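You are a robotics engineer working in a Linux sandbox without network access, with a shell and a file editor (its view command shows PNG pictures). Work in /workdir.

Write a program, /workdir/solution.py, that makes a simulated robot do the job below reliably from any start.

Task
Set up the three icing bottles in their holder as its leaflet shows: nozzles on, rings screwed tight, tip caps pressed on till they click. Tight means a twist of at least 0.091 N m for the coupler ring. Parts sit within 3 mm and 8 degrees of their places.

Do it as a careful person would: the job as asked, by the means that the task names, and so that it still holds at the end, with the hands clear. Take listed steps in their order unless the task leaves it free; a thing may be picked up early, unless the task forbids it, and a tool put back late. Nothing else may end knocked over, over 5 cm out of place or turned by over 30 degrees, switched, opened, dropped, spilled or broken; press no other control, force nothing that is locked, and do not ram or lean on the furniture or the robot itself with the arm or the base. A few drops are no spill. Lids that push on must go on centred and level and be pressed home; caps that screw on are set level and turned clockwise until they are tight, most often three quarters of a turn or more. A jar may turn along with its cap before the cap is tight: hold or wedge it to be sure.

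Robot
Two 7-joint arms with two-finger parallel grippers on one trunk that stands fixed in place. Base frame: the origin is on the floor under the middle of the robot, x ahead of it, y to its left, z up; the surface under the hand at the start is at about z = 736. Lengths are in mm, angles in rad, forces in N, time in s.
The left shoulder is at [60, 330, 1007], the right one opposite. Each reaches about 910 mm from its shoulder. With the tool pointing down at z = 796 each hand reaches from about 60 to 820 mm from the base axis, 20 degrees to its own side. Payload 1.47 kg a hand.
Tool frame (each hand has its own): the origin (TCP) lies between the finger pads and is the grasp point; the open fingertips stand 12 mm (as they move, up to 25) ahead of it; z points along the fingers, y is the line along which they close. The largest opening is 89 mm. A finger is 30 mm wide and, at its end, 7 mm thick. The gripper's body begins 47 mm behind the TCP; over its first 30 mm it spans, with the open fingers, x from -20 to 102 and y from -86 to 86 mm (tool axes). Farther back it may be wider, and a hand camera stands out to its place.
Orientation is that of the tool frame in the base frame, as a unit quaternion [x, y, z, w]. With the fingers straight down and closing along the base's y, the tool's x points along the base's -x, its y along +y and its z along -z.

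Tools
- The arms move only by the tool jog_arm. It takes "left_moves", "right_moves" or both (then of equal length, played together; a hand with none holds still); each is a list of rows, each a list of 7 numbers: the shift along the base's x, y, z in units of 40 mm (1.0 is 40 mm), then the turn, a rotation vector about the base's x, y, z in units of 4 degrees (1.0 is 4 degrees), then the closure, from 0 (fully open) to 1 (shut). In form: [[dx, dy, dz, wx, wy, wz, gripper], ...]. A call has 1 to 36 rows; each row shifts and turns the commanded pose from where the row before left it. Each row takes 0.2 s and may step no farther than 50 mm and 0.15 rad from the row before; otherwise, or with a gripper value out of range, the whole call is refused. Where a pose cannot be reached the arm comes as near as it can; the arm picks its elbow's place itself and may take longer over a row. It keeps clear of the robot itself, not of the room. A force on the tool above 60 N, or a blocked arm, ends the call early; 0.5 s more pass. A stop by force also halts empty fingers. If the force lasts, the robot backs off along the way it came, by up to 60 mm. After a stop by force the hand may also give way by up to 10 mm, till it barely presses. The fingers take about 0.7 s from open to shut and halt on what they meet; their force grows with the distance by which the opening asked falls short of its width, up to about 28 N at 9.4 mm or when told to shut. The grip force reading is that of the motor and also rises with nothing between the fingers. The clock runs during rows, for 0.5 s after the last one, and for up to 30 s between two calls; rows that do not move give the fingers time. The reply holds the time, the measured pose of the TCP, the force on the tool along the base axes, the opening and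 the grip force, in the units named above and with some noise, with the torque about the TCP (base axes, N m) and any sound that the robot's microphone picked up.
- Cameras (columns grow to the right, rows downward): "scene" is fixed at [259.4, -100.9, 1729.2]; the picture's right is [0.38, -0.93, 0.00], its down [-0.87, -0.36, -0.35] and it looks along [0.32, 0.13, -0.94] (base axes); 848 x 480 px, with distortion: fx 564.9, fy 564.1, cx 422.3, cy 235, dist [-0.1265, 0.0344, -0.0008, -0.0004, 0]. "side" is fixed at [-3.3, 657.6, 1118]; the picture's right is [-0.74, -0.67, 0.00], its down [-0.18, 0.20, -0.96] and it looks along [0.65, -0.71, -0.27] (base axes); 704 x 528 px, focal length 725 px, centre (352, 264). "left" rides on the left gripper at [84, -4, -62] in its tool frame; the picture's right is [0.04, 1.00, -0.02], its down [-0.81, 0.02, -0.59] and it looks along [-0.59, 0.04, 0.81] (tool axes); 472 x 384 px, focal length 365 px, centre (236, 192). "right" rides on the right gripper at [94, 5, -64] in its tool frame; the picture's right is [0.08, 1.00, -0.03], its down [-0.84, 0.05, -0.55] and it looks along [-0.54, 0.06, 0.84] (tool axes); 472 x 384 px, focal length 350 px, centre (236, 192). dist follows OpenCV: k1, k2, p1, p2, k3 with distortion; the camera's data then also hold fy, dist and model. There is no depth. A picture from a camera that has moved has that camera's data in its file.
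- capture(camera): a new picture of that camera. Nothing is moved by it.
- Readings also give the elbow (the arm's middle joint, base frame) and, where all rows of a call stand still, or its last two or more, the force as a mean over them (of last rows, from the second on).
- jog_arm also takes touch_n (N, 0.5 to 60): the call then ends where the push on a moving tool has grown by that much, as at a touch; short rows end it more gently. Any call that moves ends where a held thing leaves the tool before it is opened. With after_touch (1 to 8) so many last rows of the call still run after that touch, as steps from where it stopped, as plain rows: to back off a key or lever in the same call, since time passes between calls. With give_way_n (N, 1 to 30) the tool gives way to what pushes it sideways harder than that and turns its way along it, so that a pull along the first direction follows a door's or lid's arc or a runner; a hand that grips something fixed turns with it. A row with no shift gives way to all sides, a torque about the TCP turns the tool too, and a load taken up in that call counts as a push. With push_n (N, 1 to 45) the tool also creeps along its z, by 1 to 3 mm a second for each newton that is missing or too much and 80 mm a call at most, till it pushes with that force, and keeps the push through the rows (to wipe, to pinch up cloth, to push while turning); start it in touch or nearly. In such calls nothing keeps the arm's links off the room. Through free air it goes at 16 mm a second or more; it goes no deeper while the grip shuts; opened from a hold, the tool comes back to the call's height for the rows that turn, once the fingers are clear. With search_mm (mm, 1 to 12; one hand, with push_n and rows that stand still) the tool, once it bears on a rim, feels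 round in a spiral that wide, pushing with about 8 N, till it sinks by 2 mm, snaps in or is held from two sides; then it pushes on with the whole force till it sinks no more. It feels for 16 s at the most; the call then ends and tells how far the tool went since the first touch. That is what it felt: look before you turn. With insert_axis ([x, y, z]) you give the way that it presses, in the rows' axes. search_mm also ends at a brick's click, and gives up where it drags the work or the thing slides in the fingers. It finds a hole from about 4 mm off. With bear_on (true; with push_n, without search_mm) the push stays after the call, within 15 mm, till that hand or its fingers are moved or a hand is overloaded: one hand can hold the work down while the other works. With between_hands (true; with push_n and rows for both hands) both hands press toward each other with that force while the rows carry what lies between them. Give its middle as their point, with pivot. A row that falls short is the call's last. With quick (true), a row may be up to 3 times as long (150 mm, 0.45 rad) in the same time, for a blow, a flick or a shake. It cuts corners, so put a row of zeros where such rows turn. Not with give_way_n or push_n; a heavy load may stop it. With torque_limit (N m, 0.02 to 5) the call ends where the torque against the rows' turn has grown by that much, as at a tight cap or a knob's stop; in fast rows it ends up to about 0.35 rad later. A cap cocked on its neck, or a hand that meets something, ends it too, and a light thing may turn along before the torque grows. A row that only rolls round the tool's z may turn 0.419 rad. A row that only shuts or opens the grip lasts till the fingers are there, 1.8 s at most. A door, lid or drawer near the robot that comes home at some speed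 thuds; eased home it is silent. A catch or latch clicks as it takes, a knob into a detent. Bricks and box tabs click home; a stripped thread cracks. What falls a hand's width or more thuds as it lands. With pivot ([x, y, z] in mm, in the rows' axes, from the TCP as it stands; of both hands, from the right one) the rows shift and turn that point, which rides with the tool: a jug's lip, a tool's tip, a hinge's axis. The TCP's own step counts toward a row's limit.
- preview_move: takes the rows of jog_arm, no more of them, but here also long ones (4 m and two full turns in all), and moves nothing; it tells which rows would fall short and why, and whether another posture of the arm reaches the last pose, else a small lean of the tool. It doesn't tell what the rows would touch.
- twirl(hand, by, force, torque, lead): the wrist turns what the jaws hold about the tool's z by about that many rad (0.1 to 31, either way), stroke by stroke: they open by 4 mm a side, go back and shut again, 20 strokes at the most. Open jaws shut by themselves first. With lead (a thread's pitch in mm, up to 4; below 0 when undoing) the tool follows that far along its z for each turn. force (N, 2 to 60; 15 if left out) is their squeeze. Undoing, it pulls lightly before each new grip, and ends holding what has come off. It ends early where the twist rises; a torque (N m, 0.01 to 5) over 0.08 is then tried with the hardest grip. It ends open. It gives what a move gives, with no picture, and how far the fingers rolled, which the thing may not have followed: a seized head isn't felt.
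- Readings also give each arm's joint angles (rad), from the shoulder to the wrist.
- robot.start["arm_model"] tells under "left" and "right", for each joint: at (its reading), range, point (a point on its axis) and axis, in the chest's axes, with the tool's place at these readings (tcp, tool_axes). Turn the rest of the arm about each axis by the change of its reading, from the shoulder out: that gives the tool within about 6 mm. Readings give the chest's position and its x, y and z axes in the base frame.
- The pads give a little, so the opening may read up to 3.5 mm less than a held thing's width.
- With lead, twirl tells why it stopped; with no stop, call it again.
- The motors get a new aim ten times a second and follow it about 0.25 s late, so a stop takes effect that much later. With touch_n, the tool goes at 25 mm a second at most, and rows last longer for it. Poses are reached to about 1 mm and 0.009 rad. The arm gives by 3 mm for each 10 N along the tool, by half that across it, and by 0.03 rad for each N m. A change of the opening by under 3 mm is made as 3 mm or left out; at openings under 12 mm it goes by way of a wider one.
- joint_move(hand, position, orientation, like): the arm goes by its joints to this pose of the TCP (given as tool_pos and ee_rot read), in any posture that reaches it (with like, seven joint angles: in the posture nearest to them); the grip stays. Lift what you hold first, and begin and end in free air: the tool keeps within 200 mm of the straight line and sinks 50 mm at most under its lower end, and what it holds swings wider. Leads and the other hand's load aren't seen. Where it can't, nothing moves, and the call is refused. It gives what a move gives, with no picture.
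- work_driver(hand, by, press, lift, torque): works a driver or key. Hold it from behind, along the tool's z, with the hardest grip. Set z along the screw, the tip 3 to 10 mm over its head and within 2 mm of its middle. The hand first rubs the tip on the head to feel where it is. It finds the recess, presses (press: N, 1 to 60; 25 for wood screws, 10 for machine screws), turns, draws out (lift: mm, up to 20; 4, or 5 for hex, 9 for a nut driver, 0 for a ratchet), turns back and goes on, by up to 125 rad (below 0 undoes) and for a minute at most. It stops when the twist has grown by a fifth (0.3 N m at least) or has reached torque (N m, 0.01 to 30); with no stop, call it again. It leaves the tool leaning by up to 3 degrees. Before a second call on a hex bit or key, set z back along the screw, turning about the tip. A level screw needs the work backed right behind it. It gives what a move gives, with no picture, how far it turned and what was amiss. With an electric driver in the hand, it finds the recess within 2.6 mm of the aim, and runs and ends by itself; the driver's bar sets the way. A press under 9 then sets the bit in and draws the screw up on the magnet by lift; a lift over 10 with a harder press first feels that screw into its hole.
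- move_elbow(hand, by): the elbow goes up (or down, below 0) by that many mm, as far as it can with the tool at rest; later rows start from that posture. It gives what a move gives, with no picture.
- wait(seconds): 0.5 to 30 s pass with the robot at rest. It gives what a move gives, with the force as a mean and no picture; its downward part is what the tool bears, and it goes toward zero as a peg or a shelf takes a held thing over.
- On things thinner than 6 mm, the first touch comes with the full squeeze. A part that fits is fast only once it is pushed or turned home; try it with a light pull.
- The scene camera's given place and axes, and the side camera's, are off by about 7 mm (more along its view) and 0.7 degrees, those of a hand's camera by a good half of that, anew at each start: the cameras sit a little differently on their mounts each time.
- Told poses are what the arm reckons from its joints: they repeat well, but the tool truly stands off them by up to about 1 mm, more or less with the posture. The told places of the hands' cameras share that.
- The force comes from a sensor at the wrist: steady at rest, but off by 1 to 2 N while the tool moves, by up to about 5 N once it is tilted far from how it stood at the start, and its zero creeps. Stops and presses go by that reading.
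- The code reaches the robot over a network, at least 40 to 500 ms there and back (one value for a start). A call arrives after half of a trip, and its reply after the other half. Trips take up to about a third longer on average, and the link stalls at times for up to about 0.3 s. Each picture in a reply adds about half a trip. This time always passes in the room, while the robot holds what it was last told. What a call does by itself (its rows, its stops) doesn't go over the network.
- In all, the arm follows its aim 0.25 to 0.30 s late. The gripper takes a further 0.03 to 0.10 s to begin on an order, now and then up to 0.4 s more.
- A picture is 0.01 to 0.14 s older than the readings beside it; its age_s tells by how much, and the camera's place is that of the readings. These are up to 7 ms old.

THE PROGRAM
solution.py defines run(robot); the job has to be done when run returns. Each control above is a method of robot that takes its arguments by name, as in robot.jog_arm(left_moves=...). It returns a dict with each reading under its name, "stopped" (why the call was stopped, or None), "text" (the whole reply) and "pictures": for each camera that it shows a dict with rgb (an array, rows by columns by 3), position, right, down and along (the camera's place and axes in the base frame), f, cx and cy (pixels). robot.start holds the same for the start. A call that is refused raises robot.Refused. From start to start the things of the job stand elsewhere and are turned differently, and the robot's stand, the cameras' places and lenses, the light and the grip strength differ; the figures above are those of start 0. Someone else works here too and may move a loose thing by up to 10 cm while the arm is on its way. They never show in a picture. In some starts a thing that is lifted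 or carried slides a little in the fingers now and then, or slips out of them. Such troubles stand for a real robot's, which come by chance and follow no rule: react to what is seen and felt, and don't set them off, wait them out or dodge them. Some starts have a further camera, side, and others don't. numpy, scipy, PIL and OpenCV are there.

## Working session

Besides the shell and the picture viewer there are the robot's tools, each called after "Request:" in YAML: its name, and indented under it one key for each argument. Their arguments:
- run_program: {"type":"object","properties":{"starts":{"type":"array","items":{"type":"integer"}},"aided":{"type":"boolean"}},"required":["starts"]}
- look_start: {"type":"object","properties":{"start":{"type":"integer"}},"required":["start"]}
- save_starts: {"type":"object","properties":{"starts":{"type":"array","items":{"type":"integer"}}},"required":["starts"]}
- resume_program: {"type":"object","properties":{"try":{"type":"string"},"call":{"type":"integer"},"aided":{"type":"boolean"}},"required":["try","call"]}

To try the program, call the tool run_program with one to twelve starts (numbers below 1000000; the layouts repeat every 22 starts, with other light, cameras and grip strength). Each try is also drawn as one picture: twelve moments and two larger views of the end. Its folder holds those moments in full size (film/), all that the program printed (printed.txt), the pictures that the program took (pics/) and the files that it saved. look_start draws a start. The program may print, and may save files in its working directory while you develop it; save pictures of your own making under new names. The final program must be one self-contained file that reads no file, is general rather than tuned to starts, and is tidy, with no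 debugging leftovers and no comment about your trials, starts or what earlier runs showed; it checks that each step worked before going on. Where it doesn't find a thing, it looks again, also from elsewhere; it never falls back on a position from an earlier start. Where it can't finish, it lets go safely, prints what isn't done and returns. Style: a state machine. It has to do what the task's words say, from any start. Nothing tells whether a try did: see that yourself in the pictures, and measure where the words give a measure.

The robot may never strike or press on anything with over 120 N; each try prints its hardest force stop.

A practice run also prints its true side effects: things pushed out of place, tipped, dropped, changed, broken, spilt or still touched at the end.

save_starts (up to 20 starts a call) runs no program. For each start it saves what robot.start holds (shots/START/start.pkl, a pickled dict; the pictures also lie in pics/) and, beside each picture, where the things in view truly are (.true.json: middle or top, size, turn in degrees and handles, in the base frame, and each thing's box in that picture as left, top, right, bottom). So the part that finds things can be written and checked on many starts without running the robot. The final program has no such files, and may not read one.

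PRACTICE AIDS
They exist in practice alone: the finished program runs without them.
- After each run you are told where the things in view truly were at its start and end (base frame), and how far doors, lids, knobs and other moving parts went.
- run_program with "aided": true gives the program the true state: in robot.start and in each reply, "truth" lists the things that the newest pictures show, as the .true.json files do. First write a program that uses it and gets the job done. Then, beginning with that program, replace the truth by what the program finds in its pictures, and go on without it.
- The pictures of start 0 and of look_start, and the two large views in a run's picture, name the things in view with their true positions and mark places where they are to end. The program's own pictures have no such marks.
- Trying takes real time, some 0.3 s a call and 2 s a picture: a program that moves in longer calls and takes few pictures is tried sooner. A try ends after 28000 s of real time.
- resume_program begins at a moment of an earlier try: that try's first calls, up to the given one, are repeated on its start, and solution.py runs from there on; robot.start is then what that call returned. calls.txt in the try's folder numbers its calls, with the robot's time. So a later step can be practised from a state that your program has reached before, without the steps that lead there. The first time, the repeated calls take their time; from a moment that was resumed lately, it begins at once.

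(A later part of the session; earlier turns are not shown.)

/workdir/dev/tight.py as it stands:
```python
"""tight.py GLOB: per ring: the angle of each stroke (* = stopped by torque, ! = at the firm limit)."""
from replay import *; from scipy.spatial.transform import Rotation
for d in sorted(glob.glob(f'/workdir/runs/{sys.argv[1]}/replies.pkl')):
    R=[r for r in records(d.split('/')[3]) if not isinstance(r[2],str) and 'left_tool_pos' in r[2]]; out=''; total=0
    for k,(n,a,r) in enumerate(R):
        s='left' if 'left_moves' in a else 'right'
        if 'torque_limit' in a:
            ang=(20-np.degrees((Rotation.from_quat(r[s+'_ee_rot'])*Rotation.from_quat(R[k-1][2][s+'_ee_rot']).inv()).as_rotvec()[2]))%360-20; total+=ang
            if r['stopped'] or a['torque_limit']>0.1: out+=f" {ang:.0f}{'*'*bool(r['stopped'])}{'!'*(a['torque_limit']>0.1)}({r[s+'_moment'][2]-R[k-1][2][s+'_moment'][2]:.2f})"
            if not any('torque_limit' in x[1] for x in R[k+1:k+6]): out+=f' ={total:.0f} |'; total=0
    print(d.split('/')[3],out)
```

```bash
cd /workdir/dev && cat build.py; cat stress.py; cat debug.py | head -120
```

```text
import glob,sys
src=''.join(open(f).read() for f in sorted(glob.glob('/workdir/dev/src/*.py'))).rstrip()+'\n'
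open('/workdir/dev/sol.py','w').write(src)
if len(sys.argv)>1:
    open('/workdir/solution.py','w').write(src+''.join(open(f'/workdir/dev/{x}.py').read() for x in sys.argv[1:] if x!='final'))


# ======================= stress test: drops parts on purpose =======================
_plain_take, _plain_run = Job.take, run
_DROPS = {}


def take(self):
    following = _plain_take(self)
    if not _DROPS:
        _DROPS['rng'] = rng = np.random.default_rng(int(abs(self.world.holder.foot).sum() * 1000))
        P = self.world.parts
        _DROPS['parts'] = [P[rng.integers(3) + 3 * k] for k in range(4) if k or rng.random() < 0.5]
    rng, hand = _DROPS['rng'], self.hand
    if self.plan.part in _DROPS['parts']:
        _DROPS['parts'].remove(self.plan.part)
        step = np.array([*rng.uniform(-12, 12, 2), rng.uniform(0, 70), *rng.uniform(-12, 12, 2), 0])
        hand.jog([step / 3] * 3)
        hand.grip(hand.opening + 9)
        if self.plan.part.kind is BOTTLE_KIND:
            hand.rise(30)
        hand.grip(0)
        raise Setback(f"dropped the {self.plan.part} on purpose from {45 + step[2]:.0f}")
    return following


Job.take = take


# ======================= development only =======================
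import pickle as _pickle, time as _time, traceback as _traceback, functools as _functools
np.set_printoptions(precision=1, suppress=True, linewidth=200)
_NAME = {'star': 'gold', 'writing': 'silver', 'leaf': 'black', 'coupler': 'white'}


class _Recorder:
    def __init__(self, robot, save=True):
        self.robot, self.Refused, self.start = robot, robot.Refused, robot.start
        self.file = open('replies.pkl', 'wb') if save else None
        self.text = open('log.txt', 'w') if save else None
        self.count, self.now, self.truth, self.last = 0, 0.0, [], robot.start
        self.note('start', {}, robot.start)

    def note(self, name, arguments, reply):
        if isinstance(reply, dict):
            self.now = reply.get('time_s', self.now)
            if 'time_s' in reply:
                self.last = reply
            if reply.get('pictures') and 'truth' in reply:
                self.truth = reply['truth']
            if self.file:
                reply = dict(reply)
                reply['pictures'] = {c: dict(p, rgb=cv2.imencode('.png', p['rgb'], [cv2.IMWRITE_PNG_COMPRESSION, 1])[1]) for c, p in reply.get('pictures', {}).items()}
        if self.file:
            _pickle.dump((name, arguments, reply), self.file)
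            self.file.flush()

    def __getattr__(self, name):
        def call(**arguments):
            try:
                reply = getattr(self.robot, name)(**arguments)
            except self.Refused as refusal:
                self.note(name, arguments, str(refusal))
                raise
            self.count += 1
            self.note(name, arguments, reply)
            extra = [l for l in reply['text'].splitlines() if name != 'capture' and not l.startswith(('time_s', 'left', 'right', 'chest'))]
            extra = [l[:150] for l in extra if 'as much as was asked' not in l and 'stops so far' not in l and 'by the amount asked' not in l]
            if extra:
                _log('  !', name, *extra)
            return reply
        return call


_R, CALLS = None, []


def _log(*words):
    _print(f'[{_R.now:.0f} #{_R.count}]', *words, flush=True, file=_R.text)


_print = print


def print(*words):
    _log('>>>', *words)
    if _R.text:
        _print(*words)


def _error(thing):
    if thing is None or not _R.truth:
        return ''
    if isinstance(thing, Part):
        c = [t for t in _R.truth if t['name'].endswith(thing.kind.name) and _NAME.get(t['name'].split()[0], t['name'].split()[0]) == thing.colour]
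    elif thing.solid is not HOLDER:
        thing = replace(thing, solid=BOTTLE)
        c = [t for t in _R.truth if t['name'].endswith('icing bottle')]
    else:
        c = [t for t in _R.truth if t['name'] == 'bottle holder']
    if not c:
        return 'no truth'
    t = min(c, key=lambda t: distance(t['centre'], thing.middle))
    return f"err {thing.middle - t['centre']} tilt {angle_between(thing.axis, UP):.0f}/{t['tilt']}"


def _trim():
    for call in CALLS[-40:-6]:
        for x in call[2]:
            for v in x if isinstance(x, list) else [x]:
                if isinstance(v, View) and call[0] < _R.count - 4:
                    for key in ('edges', 'slopes', 'contrast', 'background', 'roundness'):
                        v.__dict__.pop(key, None)


def _hook():
    g = globals()

    def state(name):
        old = getattr(Job, name)

        @_functools.wraps(old)
        def new(self):
            t = _time.process_time()
            g['_JOB'] = self
            if name not in ('choose',):
                p = self.plan
                _log(name.upper(), *([p.part, p.hand.side, f'lean {p.lean} cost {p.cost:.0f} socket {self.socket.number}', 'stopover' * (p.stopover is not None)] if name == 'take' else []))
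            try:
                return old(self)
            finally:
                if _time.process_time() - t > 6:
                    _log(f'  {name} cpu {_time.process_time() - t:.0f}')
                if name == 'calibrate':
                    _log('  holder', _error(self.world.holder), self.world.scale.round(3))
        setattr(Job, name, new)
    for name in STATES:
        state(name)

    def wrapped(owner, name, say):
        old = getattr(owner, name) if owner else g[name]

        @_functools.wraps(old)
        def new(*a, **k):
            r = old(*a, **k)
            words = say(r, *a, **k)
            _trim()
```

```bash
cd /workdir/dev && python3 build.py debug && tail -5 /workdir/solution.py && grep -c "stress" /workdir/solution.py
```

```text
    except Exception:
        if not save:
            raise
        print(_traceback.format_exc())
    _log('END cpu', round(_time.process_time()))
0
```

Request:
run_program:
  starts: [52,53,54,55,56,57,58,59,60,61,62,63]
  aided: false

```text
start 52: the program ran to its end; ended at 715 s after 389 calls; force stops 0; side effects: none; picture: runs/027_start52/film.png
truly, at the start (base frame, mm): bottle holder middle [586.0, -50.0, 749.0], turned 138.0 degrees; green icing bottle middle [555.0, 130.0, 790.0], turned 48.0 degrees; star nozzle middle [566.0, -430.0, 756.0], turned 41.0 degrees; blue icing bottle middle [646.0, 219.0, 790.0], turned -52.0 degrees; writing nozzle middle [607.0, -343.0, 756.0], turned 145.0 degrees; pink icing bottle middle [721.0, 69.0, 790.0], turned 10.0 degrees; leaf nozzle middle [484.0, -421.0, 756.0], turned 1.0 degrees; coupler ring middle [492.0, -365.0, 747.0], turned -78.0 degrees; green tip cap middle [585.0, -246.0, 741.0], turned -111.0 degrees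; coupler ring middle [697.0, -437.0, 739.0], turned -129.0 degrees; blue tip cap middle [637.0, -410.0, 749.0], turned 127.0 degrees; coupler ring middle [540.0, -249.0, 744.0], turned -176.0 degrees; pink tip cap middle [493.0, -288.0, 749.0], turned -17.0 degrees; nozzle board middle [576.0, -366.0, 736.0], turned -103.0 degrees; bottle board middle [659.0, 158.0, 736.0], turned -100.0 degrees; tea towel middle [419.0, -646.0, 752.0], its own corners [[554.0, -653.0, 733.0], [491.0, -594.0, 733.0], [283.0, -679.0, 733.0], [385.0, -657.0, 760.0]], 21% lying open
truly, at the end (base frame, mm): bottle holder middle [586.0, -50.0, 749.0], turned 138.0 degrees; green icing bottle middle [641.0, -110.0, 790.0], turned 46.0 degrees; star nozzle middle [641.0, -109.0, 847.0], turned 69.0 degrees; blue icing bottle middle [581.0, -56.0, 790.0], turned -45.0 degrees; writing nozzle middle [581.0, -55.0, 847.0], turned 161.0 degrees; pink icing bottle middle [522.0, -2.0, 790.0], turned -42.0 degrees; leaf nozzle middle [522.0, -2.0, 847.0], turned 53.0 degrees; coupler ring middle [641.0, -110.0, 828.0], turned 119.0 degrees; green tip cap middle [641.0, -109.0, 858.0], turned 16.0 degrees; coupler ring middle [581.0, -56.0, 828.0], turned 102.0 degrees; blue tip cap middle [581.0, -55.0, 858.0], turned 155.0 degrees; coupler ring middle [522.0, -2.0, 828.0], turned -6.0 degrees; pink tip cap middle [522.0, -2.0, 858.0], turned 12.0 degrees; tea towel middle [419.0, -646.0, 752.0], its own corners [[554.0, -653.0, 733.0], [491.0, -594.0, 733.0], [283.0, -679.0, 733.0], [385.0, -657.0, 760.0]], 21% lying open; pink t-shirt middle [563.0, 517.0, 764.0], its own corners (two of the hem, then the upper outer ends) [[642.0, 511.0, 733.0], [569.0, 512.0, 733.0], [527.0, 621.0, 733.0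], [607.0, 433.0, 733.0]], the middle of its top edge [483.0, 551.0, 737.0], 20% lying open; nozzle board middle [576.0, -366.0, 736.0], turned -103.0 degrees
Done: the three bottles stand in the holder with their nozzles, tight rings and clicked caps.

start 53: the program ran to its end; ended at 1110 s after 523 calls; force stops 1, the hardest at 79 N; side effects: none; picture: runs/027_start53/film.png
truly, at the start (base frame, mm): bottle holder middle [716.0, 55.0, 756.0], turned 148.0 degrees; pink icing bottle middle [824.0, 398.0, 792.0], turned -127.0 degrees; star nozzle middle [770.0, -355.0, 754.0], turned -47.0 degrees; green icing bottle middle [638.0, 299.0, 800.0], turned -50.0 degrees; writing nozzle middle [807.0, -254.0, 754.0], turned 23.0 degrees; blue icing bottle middle [847.0, 295.0, 800.0], turned -97.0 degrees; leaf nozzle middle [722.0, -349.0, 754.0], turned 79.0 degrees; coupler ring middle [604.0, -253.0, 754.0], turned 165.0 degrees; pink tip cap middle [769.0, -327.0, 755.0], turned 154.0 degrees; coupler ring middle [691.0, -310.0, 754.0], turned 119.0 degrees; green tip cap middle [733.0, -272.0, 755.0], turned -39.0 degrees; coupler ring middle [607.0, -306.0, 754.0], turned 71.0 degrees; blue tip cap middle [623.0, -207.0, 755.0], turned -144.0 degrees; tea towel middle [521.0, -526.0, 758.0], its own corners [[655.0, -532.0, 738.0], [592.0, -474.0, 738.0], [384.0, -560.0, 738.0], [487.0, -537.0, 765.0]], 21% lying open; nozzle board middle [690.0, -241.0, 742.0], turned -89.0 degrees; bottle board middle [763.0, 287.0, 742.0], turned -98.0 degrees
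truly, at the end (base frame, mm): bottle holder middle [717.0, 54.0, 756.0], turned 148.0 degrees; pink icing bottle middle [787.0, 1.0, 800.0], turned -123.0 degrees; star nozzle middle [787.0, 2.0, 861.0], turned 42.0 degrees; green icing bottle middle [714.0, 48.0, 800.0], turned -124.0 degrees; writing nozzle middle [713.0, 48.0, 861.0], turned 38.0 degrees; blue icing bottle middle [641.0, 94.0, 800.0], turned -122.0 degrees; leaf nozzle middle [641.0, 94.0, 861.0], turned -160.0 degrees; coupler ring middle [641.0, 94.0, 841.0], turned -70.0 degrees; pink tip cap middle [787.0, 2.0, 873.0], turned 161.0 degrees; coupler ring middle [714.0, 48.0, 841.0], turned -124.0 degrees; green tip cap middle [713.0, 48.0, 873.0], turned -24.0 degrees; coupler ring middle [787.0, 1.0, 841.0], turned -163.0 degrees; blue tip cap middle [641.0, 94.0, 873.0], turned 178.0 degrees; tea towel middle [521.0, -526.0, 758.0], its own corners [[655.0, -532.0, 738.0], [592.0, -474.0, 738.0], [384.0, -560.0, 738.0], [487.0, -537.0, 765.0]], 21% lying open
put_on: the black nozzle no longer sits in the fingers as it did
put_on: the black nozzle no longer sits in the fingers as it did
check: the blue cap does not sit in its place
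Done: the three bottles stand in the holder with their nozzles, tight rings and clicked caps.

start 54: the program ran to its end; ended at 774 s after 407 calls; force stops 0; side effects: none; picture: runs/027_start54/film.png
truly, at the start (base frame, mm): bottle holder middle [651.0, -28.0, 755.0], turned -20.0 degrees; pink icing bottle middle [711.0, 296.0, 796.0], turned -160.0 degrees; star nozzle middle [567.0, -321.0, 762.0], turned 101.0 degrees; blue icing bottle middle [827.0, 253.0, 796.0], turned 108.0 degrees; writing nozzle middle [661.0, -335.0, 762.0], turned -139.0 degrees; green icing bottle middle [696.0, 405.0, 788.0], turned -17.0 degrees; leaf nozzle middle [760.0, -177.0, 754.0], turned -100.0 degrees; coupler ring middle [537.0, -260.0, 754.0], turned 40.0 degrees; pink tip cap middle [589.0, -205.0, 756.0], turned 165.0 degrees; coupler ring middle [707.0, -155.0, 750.0], turned -109.0 degrees; blue tip cap middle [565.0, -175.0, 756.0], turned 57.0 degrees; coupler ring middle [611.0, -332.0, 754.0], turned -124.0 degrees; green tip cap middle [550.0, -194.0, 756.0], turned -146.0 degrees; nozzle board middle [611.0, -264.0, 743.0], turned -93.0 degrees; bottle board middle [721.0, 265.0, 742.0], turned -89.0 degrees
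truly, at the end (base frame, mm): bottle holder middle [653.0, -28.0, 755.0], turned -20.0 degrees; pink icing bottle middle [580.0, 5.0, 796.0], turned 159.0 degrees; star nozzle middle [580.0, 5.0, 852.0], turned 115.0 degrees; blue icing bottle middle [655.0, -22.0, 796.0], turned 69.0 degrees; writing nozzle middle [655.0, -22.0, 852.0], turned -111.0 degrees; green icing bottle middle [730.0, -48.0, 796.0], turned -22.0 degrees; leaf nozzle middle [730.0, -48.0, 852.0], turned -50.0 degrees; coupler ring middle [580.0, 5.0, 833.0], turned -109.0 degrees; pink tip cap middle [580.0, 5.0, 863.0], turned -166.0 degrees; coupler ring middle [655.0, -22.0, 833.0], turned -44.0 degrees; blue tip cap middle [655.0, -22.0, 863.0], turned 6.0 degrees; coupler ring middle [730.0, -48.0, 833.0], turned 87.0 degrees; green tip cap middle [730.0, -48.0, 863.0], turned -107.0 degrees; tea towel middle [446.0, -531.0, 759.0], its own corners [[580.0, -544.0, 739.0], [520.0, -482.0, 739.0], [308.0, -557.0, 739.0], [412.0, -540.0, 766.0]], 21% lying open; nozzle board middle [611.0, -264.0, 743.0], turned -93.0 degrees
Done: the three bottles stand in the holder with their nozzles, tight rings and clicked caps.

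start 55: the program ran to its end; ended at 1654 s after 828 calls; force stops 0; side effects: none; picture: runs/027_start55/film.png
truly, at the start (base frame, mm): bottle holder middle [605.0, 76.0, 749.0], turned -9.0 degrees; blue icing bottle middle [617.0, 472.0, 781.0], turned -112.0 degrees; star nozzle middle [706.0, -235.0, 740.0], turned 79.0 degrees; green icing bottle middle [488.0, 319.0, 781.0], turned -161.0 degrees; writing nozzle middle [480.0, -117.0, 748.0], turned -105.0 degrees; pink icing bottle middle [798.0, 403.0, 753.0], turned -106.0 degrees; leaf nozzle middle [693.0, -84.0, 756.0], turned 96.0 degrees; coupler ring middle [506.0, -301.0, 741.0], turned -104.0 degrees; blue tip cap middle [630.0, -226.0, 750.0], turned 170.0 degrees; coupler ring middle [608.0, -134.0, 748.0], turned -97.0 degrees; green tip cap middle [521.0, -201.0, 750.0], turned 130.0 degrees; coupler ring middle [576.0, -218.0, 748.0], turned -147.0 degrees; pink tip cap middle [638.0, -274.0, 742.0], turned 58.0 degrees; nozzle board middle [597.0, -164.0, 737.0], turned -93.0 degrees; tea towel middle [441.0, -472.0, 754.0], its own corners [[575.0, -467.0, 734.0], [508.0, -414.0, 734.0], [308.0, -517.0, 734.0], [408.0, -486.0, 761.0]], 21% lying open
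truly, at the end (base frame, mm): bottle holder middle [604.0, 76.0, 749.0], turned -9.0 degrees; blue icing bottle middle [530.0, 95.0, 789.0], turned -101.0 degrees; star nozzle middle [529.0, 95.0, 843.0], turned 167.0 degrees; green icing bottle middle [606.0, 83.0, 789.0], turned 169.0 degrees; writing nozzle middle [606.0, 83.0, 843.0], turned -70.0 degrees; pink icing bottle middle [681.0, 70.0, 789.0], turned -12.0 degrees; leaf nozzle middle [681.0, 70.0, 843.0], turned 110.0 degrees; coupler ring middle [530.0, 95.0, 825.0], turned 108.0 degrees; blue tip cap middle [529.0, 95.0, 854.0], turned -152.0 degrees; coupler ring middle [681.0, 70.0, 825.0], turned 89.0 degrees; green tip cap middle [606.0, 83.0, 854.0], turned 144.0 degrees; coupler ring middle [606.0, 83.0, 825.0], turned 49.0 degrees; pink tip cap middle [681.0, 70.0, 854.0], turned 156.0 degrees; tea towel middle [441.0, -472.0, 754.0], its own corners [[575.0, -467.0, 734.0], [508.0, -414.0, 734.0], [308.0, -517.0, 734.0], [408.0, -486.0, 761.0]], 21% lying open; pink t-shirt middle [478.0, 699.0, 765.0], its own corners (two of the hem, then the upper outer ends) [[557.0, 700.0, 735.0], [485.0, 695.0, 735.0], [433.0, 799.0, 735.0], [529.0, 620.0, 735.0]], the middle of its top edge [395.0, 726.0, 738.0], 20% lying open; bottle board middle [624.0, 333.0, 738.0], turned -79.0 degrees
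study: the silver nozzle is not where it seemed to be
take: the pink bottle is not where it was
Done: the three bottles stand in the holder with their nozzles, tight rings and clicked caps.

start 56: the program ran to its end; ended at 759 s after 397 calls; force stops 0; side effects: none; picture: runs/027_start56/film.png
truly, at the start (base frame, mm): bottle holder middle [638.0, 25.0, 758.0], turned -163.0 degrees; blue icing bottle middle [784.0, 230.0, 801.0], turned -50.0 degrees; star nozzle middle [700.0, -142.0, 757.0], turned -99.0 degrees; green icing bottle middle [703.0, 355.0, 801.0], turned 171.0 degrees; writing nozzle middle [683.0, -209.0, 765.0], turned -8.0 degrees; pink icing bottle middle [835.0, 328.0, 801.0], turned -155.0 degrees; leaf nozzle middle [563.0, -301.0, 765.0], turned 116.0 degrees; coupler ring middle [566.0, -337.0, 756.0], turned 84.0 degrees; blue tip cap middle [727.0, -362.0, 750.0], turned -51.0 degrees; coupler ring middle [719.0, -240.0, 756.0], turned 173.0 degrees; green tip cap middle [781.0, -174.0, 750.0], turned -160.0 degrees; coupler ring middle [671.0, -278.0, 756.0], turned 75.0 degrees; pink tip cap middle [731.0, -296.0, 758.0], turned 18.0 degrees; nozzle board middle [643.0, -257.0, 745.0], turned -85.0 degrees; bottle board middle [722.0, 296.0, 745.0], turned -111.0 degrees
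truly, at the end (base frame, mm): bottle holder middle [641.0, 23.0, 758.0], turned -166.0 degrees; blue icing bottle middle [723.0, 37.0, 800.0], turned 14.0 degrees; star nozzle middle [723.0, 37.0, 858.0], turned -145.0 degrees; green icing bottle middle [642.0, 16.0, 800.0], turned -169.0 degrees; writing nozzle middle [642.0, 16.0, 858.0], turned 26.0 degrees; pink icing bottle middle [563.0, -3.0, 800.0], turned 102.0 degrees; leaf nozzle middle [562.0, -3.0, 858.0], turned -141.0 degrees; coupler ring middle [642.0, 16.0, 839.0], turned 15.0 degrees; blue tip cap middle [723.0, 37.0, 870.0], turned 22.0 degrees; coupler ring middle [723.0, 37.0, 839.0], turned 95.0 degrees; green tip cap middle [642.0, 16.0, 870.0], turned -173.0 degrees; coupler ring middle [563.0, -3.0, 839.0], turned -5.0 degrees; pink tip cap middle [562.0, -3.0, 870.0], turned 40.0 degrees; tea towel middle [478.0, -533.0, 761.0], its own corners [[613.0, -540.0, 742.0], [550.0, -481.0, 742.0], [341.0, -566.0, 742.0], [444.0, -543.0, 768.0]], 21% lying open
Done: the three bottles stand in the holder with their nozzles, tight rings and clicked caps.

start 57: the program ran to its end; ended at 707 s after 409 calls; force stops 0; side effects: none; picture: runs/027_start57/film.png
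truly, at the start (base frame, mm): bottle holder middle [651.0, -8.0, 767.0], turned -5.0 degrees; pink icing bottle middle [768.0, 308.0, 810.0], turned 123.0 degrees; star nozzle middle [627.0, -172.0, 774.0], turned 48.0 degrees; green icing bottle middle [646.0, 187.0, 810.0], turned 49.0 degrees; writing nozzle middle [754.0, -177.0, 774.0], turned 48.0 degrees; blue icing bottle middle [663.0, 321.0, 810.0], turned -144.0 degrees; leaf nozzle middle [741.0, -347.0, 774.0], turned 118.0 degrees; coupler ring middle [677.0, -203.0, 765.0], turned 34.0 degrees; pink tip cap middle [702.0, -286.0, 767.0], turned -148.0 degrees; coupler ring middle [644.0, -248.0, 765.0], turned 41.0 degrees; green tip cap middle [758.0, -232.0, 767.0], turned 115.0 degrees; coupler ring middle [627.0, -309.0, 765.0], turned -28.0 degrees; blue tip cap middle [598.0, -238.0, 767.0], turned -168.0 degrees; tea towel middle [478.0, -550.0, 769.0], its own corners [[612.0, -560.0, 750.0], [551.0, -500.0, 750.0], [341.0, -580.0, 750.0], [444.0, -560.0, 777.0]], 21% lying open; bottle board middle [764.0, 263.0, 753.0], turned -92.0 degrees
truly, at the end (base frame, mm): bottle holder middle [651.0, -8.0, 767.0], turned -5.0 degrees; pink icing bottle middle [567.0, 7.0, 810.0], turned 82.0 degrees; star nozzle middle [566.0, 7.0, 870.0], turned 59.0 degrees; green icing bottle middle [651.0, -1.0, 810.0], turned 82.0 degrees; writing nozzle middle [651.0, -1.0, 870.0], turned 63.0 degrees; blue icing bottle middle [736.0, -9.0, 810.0], turned 172.0 degrees; leaf nozzle middle [736.0, -10.0, 870.0], turned 144.0 degrees; coupler ring middle [736.0, -9.0, 850.0], turned 111.0 degrees; pink tip cap middle [566.0, 7.0, 882.0], turned -120.0 degrees; coupler ring middle [651.0, -1.0, 850.0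], turned 150.0 degrees; green tip cap middle [651.0, -1.0, 882.0], turned 132.0 degrees; coupler ring middle [567.0, 7.0, 850.0], turned 98.0 degrees; blue tip cap middle [736.0, -10.0, 882.0], turned 174.0 degrees; tea towel middle [478.0, -550.0, 769.0], its own corners [[612.0, -560.0, 750.0], [551.0, -500.0, 750.0], [341.0, -580.0, 750.0], [444.0, -560.0, 777.0]], 21% lying open
Done: the three bottles stand in the holder with their nozzles, tight rings and clicked caps.

start 58: the program ran to its end; ended at 722 s after 431 calls; force stops 0; side effects: none; picture: runs/027_start58/film.png
truly, at the start (base frame, mm): bottle holder middle [620.0, -50.0, 751.0], turned 166.0 degrees; pink icing bottle middle [776.0, 305.0, 795.0], turned 126.0 degrees; star nozzle middle [714.0, -232.0, 758.0], turned 144.0 degrees; blue icing bottle middle [758.0, 204.0, 795.0], turned 42.0 degrees; writing nozzle middle [713.0, -391.0, 750.0], turned -20.0 degrees; green icing bottle middle [556.0, 275.0, 787.0], turned -99.0 degrees; leaf nozzle middle [734.0, -195.0, 758.0], turned 33.0 degrees; coupler ring middle [676.0, -160.0, 749.0], turned 122.0 degrees; pink tip cap middle [579.0, -258.0, 750.0], turned 77.0 degrees; coupler ring middle [637.0, -215.0, 749.0], turned -95.0 degrees; blue tip cap middle [707.0, -282.0, 750.0], turned 160.0 degrees; coupler ring middle [660.0, -269.0, 749.0], turned 39.0 degrees; green tip cap middle [595.0, -174.0, 750.0], turned -140.0 degrees; nozzle board middle [669.0, -229.0, 737.0], turned -105.0 degrees; tea towel middle [460.0, -574.0, 753.0], its own corners [[594.0, -582.0, 734.0], [532.0, -523.0, 734.0], [323.0, -607.0, 734.0], [426.0, -585.0, 760.0]], 21% lying open
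truly, at the end (base frame, mm): bottle holder middle [620.0, -50.0, 751.0], turned 165.0 degrees; pink icing bottle middle [703.0, -79.0, 795.0], turned 165.0 degrees; star nozzle middle [703.0, -79.0, 857.0], turned 168.0 degrees; blue icing bottle middle [619.0, -57.0, 795.0], turned 76.0 degrees; writing nozzle middle [618.0, -56.0, 857.0], turned 13.0 degrees; green icing bottle middle [535.0, -35.0, 795.0], turned -106.0 degrees; leaf nozzle middle [535.0, -35.0, 857.0], turned 3.0 degrees; coupler ring middle [535.0, -35.0, 836.0], turned 149.0 degrees; pink tip cap middle [703.0, -79.0, 869.0], turned 95.0 degrees; coupler ring middle [619.0, -57.0, 836.0], turned -167.0 degrees; blue tip cap middle [618.0, -56.0, 869.0], turned -170.0 degrees; coupler ring middle [703.0, -79.0, 836.0], turned -48.0 degrees; green tip cap middle [535.0, -35.0, 869.0], turned -110.0 degrees; tea towel middle [460.0, -574.0, 753.0], its own corners [[594.0, -582.0, 734.0], [532.0, -523.0, 734.0], [323.0, -607.0, 734.0], [426.0, -585.0, 760.0]], 21% lying open; pink t-shirt middle [607.0, 588.0, 764.0], its own corners (two of the hem, then the upper outer ends) [[686.0, 582.0, 734.0], [613.0, 584.0, 734.0], [572.0, 692.0, 734.0], [651.0, 504.0, 734.0]], the middle of its top edge [527.0, 622.0, 738.0], 20% lying open
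Done: the three bottles stand in the holder with their nozzles, tight rings and clicked caps.

start 59: the program ran to its end; ended at 729 s after 399 calls; force stops 0; side effects: none; picture: runs/027_start59/film.png
truly, at the start (base frame, mm): bottle holder middle [623.0, -38.0, 764.0], turned -168.0 degrees; pink icing bottle middle [749.0, 267.0, 806.0], turned -4.0 degrees; star nozzle middle [625.0, -259.0, 771.0], turned -25.0 degrees; green icing bottle middle [692.0, 380.0, 798.0], turned 99.0 degrees; writing nozzle middle [600.0, -337.0, 771.0], turned 51.0 degrees; blue icing bottle middle [785.0, 202.0, 806.0], turned -144.0 degrees; leaf nozzle middle [665.0, -313.0, 771.0], turned -148.0 degrees; coupler ring middle [662.0, -203.0, 763.0], turned 64.0 degrees; pink tip cap middle [756.0, -315.0, 756.0], turned -88.0 degrees; coupler ring middle [557.0, -253.0, 763.0], turned -149.0 degrees; green tip cap middle [698.0, -254.0, 764.0], turned -176.0 degrees; coupler ring middle [716.0, -374.0, 760.0], turned 73.0 degrees; blue tip cap middle [573.0, -193.0, 764.0], turned -84.0 degrees; nozzle board middle [635.0, -270.0, 751.0], turned -95.0 degrees; bottle board middle [727.0, 235.0, 751.0], turned -107.0 degrees
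truly, at the end (base frame, mm): bottle holder middle [623.0, -38.0, 764.0], turned -168.0 degrees; pink icing bottle middle [706.0, -28.0, 806.0], turned 10.0 degrees; star nozzle middle [705.0, -28.0, 864.0], turned -2.0 degrees; green icing bottle middle [625.0, -45.0, 806.0], turned 101.0 degrees; writing nozzle middle [625.0, -45.0, 864.0], turned 86.0 degrees; blue icing bottle middle [544.0, -62.0, 806.0], turned -170.0 degrees; leaf nozzle middle [544.0, -62.0, 864.0], turned -116.0 degrees; coupler ring middle [544.0, -62.0, 845.0], turned -113.0 degrees; pink tip cap middle [705.0, -28.0, 876.0], turned -101.0 degrees; coupler ring middle [706.0, -28.0, 845.0], turned 25.0 degrees; green tip cap middle [625.0, -45.0, 876.0], turned -155.0 degrees; coupler ring middle [625.0, -45.0, 845.0], turned -54.0 degrees; blue tip cap middle [544.0, -62.0, 876.0], turned -74.0 degrees; tea towel middle [448.0, -551.0, 767.0], its own corners [[581.0, -571.0, 747.0], [524.0, -506.0, 747.0], [309.0, -571.0, 747.0], [413.0, -558.0, 774.0]], 21% lying open
Done: the three bottles stand in the holder with their nozzles, tight rings and clicked caps.

start 60: the program ran to its end; ended at 790 s after 440 calls; force stops 0; side effects: none; picture: runs/027_start60/film.png
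truly, at the start (base frame, mm): bottle holder middle [508.0, 15.0, 747.0], turned 156.0 degrees; green icing bottle middle [437.0, 311.0, 781.0], turned -128.0 degrees; star nozzle middle [563.0, -377.0, 754.0], turned -146.0 degrees; blue icing bottle middle [588.0, 230.0, 789.0], turned 34.0 degrees; writing nozzle middle [679.0, -368.0, 754.0], turned 148.0 degrees; pink icing bottle middle [450.0, 186.0, 789.0], turned -23.0 degrees; leaf nozzle middle [545.0, -242.0, 754.0], turned -160.0 degrees; coupler ring middle [694.0, -213.0, 746.0], turned 30.0 degrees; green tip cap middle [535.0, -326.0, 747.0], turned -171.0 degrees; coupler ring middle [648.0, -280.0, 746.0], turned 91.0 degrees; blue tip cap middle [520.0, -187.0, 747.0], turned 61.0 degrees; coupler ring middle [663.0, -334.0, 746.0], turned -14.0 degrees; pink tip cap middle [508.0, -264.0, 747.0], turned -16.0 degrees; nozzle board middle [601.0, -293.0, 734.0], turned -94.0 degrees; tea towel middle [453.0, -594.0, 751.0], its own corners [[587.0, -582.0, 731.0], [517.0, -532.0, 731.0], [322.0, -645.0, 731.0], [421.0, -609.0, 758.0]], 21% lying open; bottle board middle [578.0, 222.0, 734.0], turned -105.0 degrees
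truly, at the end (base frame, mm): bottle holder middle [508.0, 16.0, 747.0], turned 155.0 degrees; green icing bottle middle [579.0, -25.0, 789.0], turned -115.0 degrees; star nozzle middle [579.0, -25.0, 847.0], turned -109.0 degrees; blue icing bottle middle [505.0, 10.0, 789.0], turned -25.0 degrees; writing nozzle middle [504.0, 10.0, 847.0], turned -126.0 degrees; pink icing bottle middle [432.0, 44.0, 789.0], turned -117.0 degrees; leaf nozzle middle [431.0, 44.0, 847.0], turned -125.0 degrees; coupler ring middle [432.0, 44.0, 827.0], turned -46.0 degrees; green tip cap middle [579.0, -25.0, 858.0], turned -135.0 degrees; coupler ring middle [505.0, 10.0, 827.0], turned 3.0 degrees; blue tip cap middle [504.0, 10.0, 858.0], turned 83.0 degrees; coupler ring middle [579.0, -25.0, 827.0], turned -101.0 degrees; pink tip cap middle [431.0, 44.0, 858.0], turned 35.0 degrees; pink t-shirt middle [436.0, 578.0, 762.0], its own corners (two of the hem, then the upper outer ends) [[515.0, 583.0, 732.0], [443.0, 574.0, 732.0], [387.0, 676.0, 731.0], [491.0, 501.0, 731.0]], the middle of its top edge [352.0, 601.0, 735.0], 20% lying open; tea towel middle [453.0, -594.0, 751.0], its own corners [[587.0, -582.0, 731.0], [517.0, -532.0, 731.0], [322.0, -645.0, 731.0], [421.0, -609.0, 758.0]], 21% lying open; nozzle board middle [601.0, -293.0, 734.0], turned -94.0 degrees
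Done: the three bottles stand in the holder with their nozzles, tight rings and clicked caps.

start 61: the program ran to its end; ended at 795 s after 405 calls; force stops 0; side effects: none; picture: runs/027_start61/film.png
truly, at the start (base frame, mm): bottle holder middle [638.0, 140.0, 757.0], turned -142.0 degrees; pink icing bottle middle [597.0, 357.0, 798.0], turned 147.0 degrees; star nozzle middle [650.0, -22.0, 756.0], turned -9.0 degrees; green icing bottle middle [634.0, 419.0, 798.0], turned 40.0 degrees; writing nozzle middle [608.0, -173.0, 764.0], turned -53.0 degrees; blue icing bottle middle [539.0, 426.0, 798.0], turned -136.0 degrees; leaf nozzle middle [749.0, -191.0, 756.0], turned -71.0 degrees; coupler ring middle [590.0, -81.0, 756.0], turned 73.0 degrees; pink tip cap middle [584.0, -218.0, 757.0], turned 87.0 degrees; coupler ring middle [694.0, -137.0, 756.0], turned -11.0 degrees; green tip cap middle [641.0, -108.0, 757.0], turned 169.0 degrees; coupler ring middle [651.0, -212.0, 756.0], turned -26.0 degrees; blue tip cap middle [696.0, -23.0, 749.0], turned -40.0 degrees; tea towel middle [502.0, -444.0, 761.0], its own corners [[636.0, -430.0, 741.0], [565.0, -382.0, 741.0], [373.0, -498.0, 741.0], [470.0, -460.0, 768.0]], 21% lying open
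truly, at the end (base frame, mm): bottle holder middle [638.0, 140.0, 757.0], turned -142.0 degrees; pink icing bottle middle [705.0, 183.0, 797.0], turned -143.0 degrees; star nozzle middle [705.0, 183.0, 853.0], turned 5.0 degrees; green icing bottle middle [642.0, 134.0, 797.0], turned -54.0 degrees; writing nozzle middle [642.0, 134.0, 853.0], turned -41.0 degrees; blue icing bottle middle [580.0, 86.0, 797.0], turned -144.0 degrees; leaf nozzle middle [580.0, 86.0, 853.0], turned -33.0 degrees; coupler ring middle [580.0, 86.0, 835.0], turned -57.0 degrees; pink tip cap middle [705.0, 183.0, 864.0], turned 112.0 degrees; coupler ring middle [642.0, 134.0, 835.0], turned -124.0 degrees; green tip cap middle [642.0, 134.0, 864.0], turned 158.0 degrees; coupler ring middle [705.0, 183.0, 835.0], turned -93.0 degrees; blue tip cap middle [580.0, 86.0, 864.0], turned -27.0 degrees; tea towel middle [502.0, -444.0, 761.0], its own corners [[636.0, -430.0, 741.0], [565.0, -382.0, 741.0], [373.0, -498.0, 741.0], [470.0, -460.0, 768.0]], 21% lying open; bottle board middle [624.0, 413.0, 745.0], turned -85.0 degrees; pink t-shirt middle [463.0, 727.0, 772.0], its own corners (two of the hem, then the upper outer ends) [[542.0, 733.0, 742.0], [471.0, 724.0, 742.0], [412.0, 825.0, 742.0], [520.0, 651.0, 742.0]], the middle of its top edge [379.0, 748.0, 745.0], 20% lying open
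take: the black nozzle is not where it was
Done: the three bottles stand in the holder with their nozzles, tight rings and clicked caps.

start 62: the program ran to its end; ended at 980 s after 491 calls; force stops 0; side effects: none; picture: runs/027_start62/film.png
truly, at the start (base frame, mm): bottle holder middle [588.0, 12.0, 757.0], turned 118.0 degrees; green icing bottle middle [603.0, 404.0, 792.0], turned -123.0 degrees; star nozzle middle [737.0, -164.0, 747.0], turned 59.0 degrees; pink icing bottle middle [626.0, 288.0, 800.0], turned 14.0 degrees; writing nozzle middle [678.0, -269.0, 764.0], turned -73.0 degrees; blue icing bottle middle [698.0, 394.0, 792.0], turned -12.0 degrees; leaf nozzle middle [734.0, -235.0, 756.0], turned 145.0 degrees; coupler ring middle [619.0, -148.0, 755.0], turned -31.0 degrees; green tip cap middle [599.0, -355.0, 749.0], turned -171.0 degrees; coupler ring middle [646.0, -200.0, 755.0], turned -77.0 degrees; pink tip cap middle [530.0, -312.0, 756.0], turned 90.0 degrees; coupler ring middle [559.0, -270.0, 755.0], turned -4.0 degrees; blue tip cap middle [539.0, -165.0, 756.0], turned 142.0 degrees; nozzle board middle [618.0, -236.0, 743.0], turned -92.0 degrees; bottle board middle [625.0, 267.0, 744.0], turned -91.0 degrees; tea towel middle [462.0, -548.0, 760.0], its own corners [[597.0, -546.0, 741.0], [530.0, -491.0, 741.0], [328.0, -590.0, 741.0], [429.0, -561.0, 767.0]], 21% lying open
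truly, at the end (base frame, mm): bottle holder middle [588.0, 12.0, 757.0], turned 119.0 degrees; green icing bottle middle [621.0, -65.0, 800.0], turned -153.0 degrees; star nozzle middle [621.0, -64.0, 859.0], turned 64.0 degrees; pink icing bottle middle [582.0, 8.0, 800.0], turned -63.0 degrees; writing nozzle middle [581.0, 8.0, 859.0], turned -58.0 degrees; blue icing bottle middle [542.0, 81.0, 800.0], turned -63.0 degrees; leaf nozzle middle [541.0, 81.0, 859.0], turned -168.0 degrees; coupler ring middle [582.0, 8.0, 839.0], turned -85.0 degrees; green tip cap middle [621.0, -64.0, 870.0], turned -146.0 degrees; coupler ring middle [542.0, 81.0, 839.0], turned -144.0 degrees; pink tip cap middle [581.0, 8.0, 870.0], turned 119.0 degrees; coupler ring middle [621.0, -65.0, 839.0], turned -123.0 degrees; blue tip cap middle [541.0, 81.0, 870.0], turned 178.0 degrees; tea towel middle [462.0, -548.0, 760.0], its own corners [[597.0, -546.0, 741.0], [530.0, -491.0, 741.0], [328.0, -590.0, 741.0], [429.0, -561.0, 767.0]], 21% lying open; pink t-shirt middle [530.0, 622.0, 771.0], its own corners (two of the hem, then the upper outer ends) [[609.0, 621.0, 741.0], [537.0, 618.0, 741.0], [488.0, 724.0, 741.0], [579.0, 541.0, 741.0]], the middle of its top edge [448.0, 651.0, 745.0], 20% lying open
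take: the white ring is not where it was
Done: the three bottles stand in the holder with their nozzles, tight rings and clicked caps.

start 63: the program ran to its end; ended at 738 s after 397 calls; force stops 0; side effects: none; picture: runs/027_start63/film.png
truly, at the start (base frame, mm): bottle holder middle [645.0, 123.0, 756.0], turned 13.0 degrees; green icing bottle middle [605.0, 360.0, 797.0], turned -72.0 degrees; star nozzle middle [767.0, -40.0, 755.0], turned -129.0 degrees; pink icing bottle middle [650.0, 326.0, 797.0], turned 168.0 degrees; writing nozzle middle [598.0, -128.0, 763.0], turned -150.0 degrees; blue icing bottle middle [520.0, 327.0, 797.0], turned -16.0 degrees; leaf nozzle middle [718.0, -31.0, 763.0], turned 147.0 degrees; coupler ring middle [636.0, -113.0, 755.0], turned -69.0 degrees; green tip cap middle [686.0, -48.0, 757.0], turned 46.0 degrees; coupler ring middle [712.0, -142.0, 755.0], turned 175.0 degrees; pink tip cap middle [595.0, -198.0, 757.0], turned -167.0 degrees; coupler ring middle [659.0, -212.0, 755.0], turned -81.0 degrees; blue tip cap middle [610.0, -234.0, 757.0], turned -137.0 degrees
truly, at the end (base frame, mm): bottle holder middle [645.0, 122.0, 756.0], turned 13.0 degrees; green icing bottle middle [566.0, 112.0, 796.0], turned -77.0 degrees; star nozzle middle [567.0, 111.0, 852.0], turned -96.0 degrees; pink icing bottle middle [643.0, 129.0, 796.0], turned -167.0 degrees; writing nozzle middle [643.0, 128.0, 852.0], turned -140.0 degrees; blue icing bottle middle [720.0, 146.0, 796.0], turned 13.0 degrees; leaf nozzle middle [720.0, 147.0, 852.0], turned 167.0 degrees; coupler ring middle [566.0, 112.0, 833.0], turned -145.0 degrees; green tip cap middle [567.0, 111.0, 863.0],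 turned 54.0 degrees; coupler ring middle [643.0, 129.0, 833.0], turned 78.0 degrees; pink tip cap middle [643.0, 128.0, 863.0], turned -153.0 degrees; coupler ring middle [720.0, 146.0, 833.0], turned -163.0 degrees; blue tip cap middle [720.0, 147.0, 863.0], turned 167.0 degrees; tea towel middle [557.0, -464.0, 760.0], its own corners [[690.0, -442.0, 741.0], [616.0, -398.0, 741.0], [431.0, -526.0, 741.0], [526.0, -482.0, 768.0]], 21% lying open; pink t-shirt middle [447.0, 702.0, 772.0], its own corners (two of the hem, then the upper outer ends) [[526.0, 713.0, 741.0], [454.0, 699.0, 741.0], [390.0, 796.0, 741.0], [508.0, 630.0, 741.0]], the middle of its top edge [362.0, 718.0, 745.0], 20% lying open; bottle board middle [606.0, 383.0, 744.0], turned -53.0 degrees
Done: the three bottles stand in the holder with their nozzles, tight rings and clicked caps.
```

```bash
cd /workdir/dev && python3 tight.py '027_*' | tail -14; grep -n -i "force\|>>>" ../runs/027_start53/log.txt | head -20
```

```text
027_start52  242*(-0.07) 11*!(0.00) =533 | 242*(-0.09) 11*!(0.01) =533 | 243*(-0.03) 9*!(0.01) =532 |
027_start53  22*(-0.01) 7*!(0.01) =589 | 101*(-0.04) 16*!(0.00) =596 | 23*(-0.01) 14*!(-0.02) =598 |
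027_start54  235*(-0.03) 11*!(-0.01) =525 | 35*(0.00) 10*!(0.05) =525 | 239*(-0.05) 7*!(0.00) =526 |
027_start55  263*(-0.02) 8*!(-0.01) =551 | 265*(-0.02) 9*!(-0.01) =554 | 262*(-0.07) 9*!(0.02) =551 |
027_start56  36*(-0.03) 11*!(0.06) =467 | 187*(0.03) 2*!(-0.01) =470 | 188*(-0.03) 3*!(0.01) =471 |
027_start57  37*(-0.03) 4*!(0.02) =642 | 59*(-0.06) 12*!(0.02) =632 | 71*(-0.01) 6*!(0.15) =636 |
027_start58  179*(-0.02) 2*!(0.00) =460 | 178*(-0.03) 1*!(0.03) =460 | 177*(-0.05) 3*!(0.03) =461 |
027_start59  136*(0.02) 5*!(0.02) =561 | 280*(0.00) 1*!(0.00) =561 | 280*(0.01) 1*!(0.00) =562 |
027_start60  177*(-0.11) 17*!(0.00) =474 | 180*(-0.04) 15*!(0.00) =475 | 180*(-0.10) 14*!(0.07) =475 |
027_start61  210*(-0.13) 13*!(0.13) =503 | 208*(-0.08) 16*!(-0.01) =504 | 210*(-0.09) 13*!(0.01) =504 |
027_start62  185*(-0.05) 9*!(0.13) =474 | 184*(-0.04) 12*!(0.00) =475 | 186*(-0.02) 8*!(0.04) =475 |
027_start63  185*(-0.03) 7*!(-0.01) =472 | 192*(-0.02) 7*!(-0.01) =479 | 186*(0.01) 5*!(0.00) =471 |
73:[317 #151] >>> put_on: the black nozzle no longer sits in the fingers as it did
77:[322 #155] >>> put_on: the black nozzle no longer sits in the fingers as it did
200:[937 #429]   ! jog_arm stopped in row 9 (right hand): the force on the tool passed its limit at 79 N (the readings are from after the stop); the commanded pose is now the me
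207:[959 #443] >>> check: the blue cap does not sit in its place
263:[1110 #523] >>> Done: the three bottles stand in the holder with their nozzles, tight rings and clicked caps.
```

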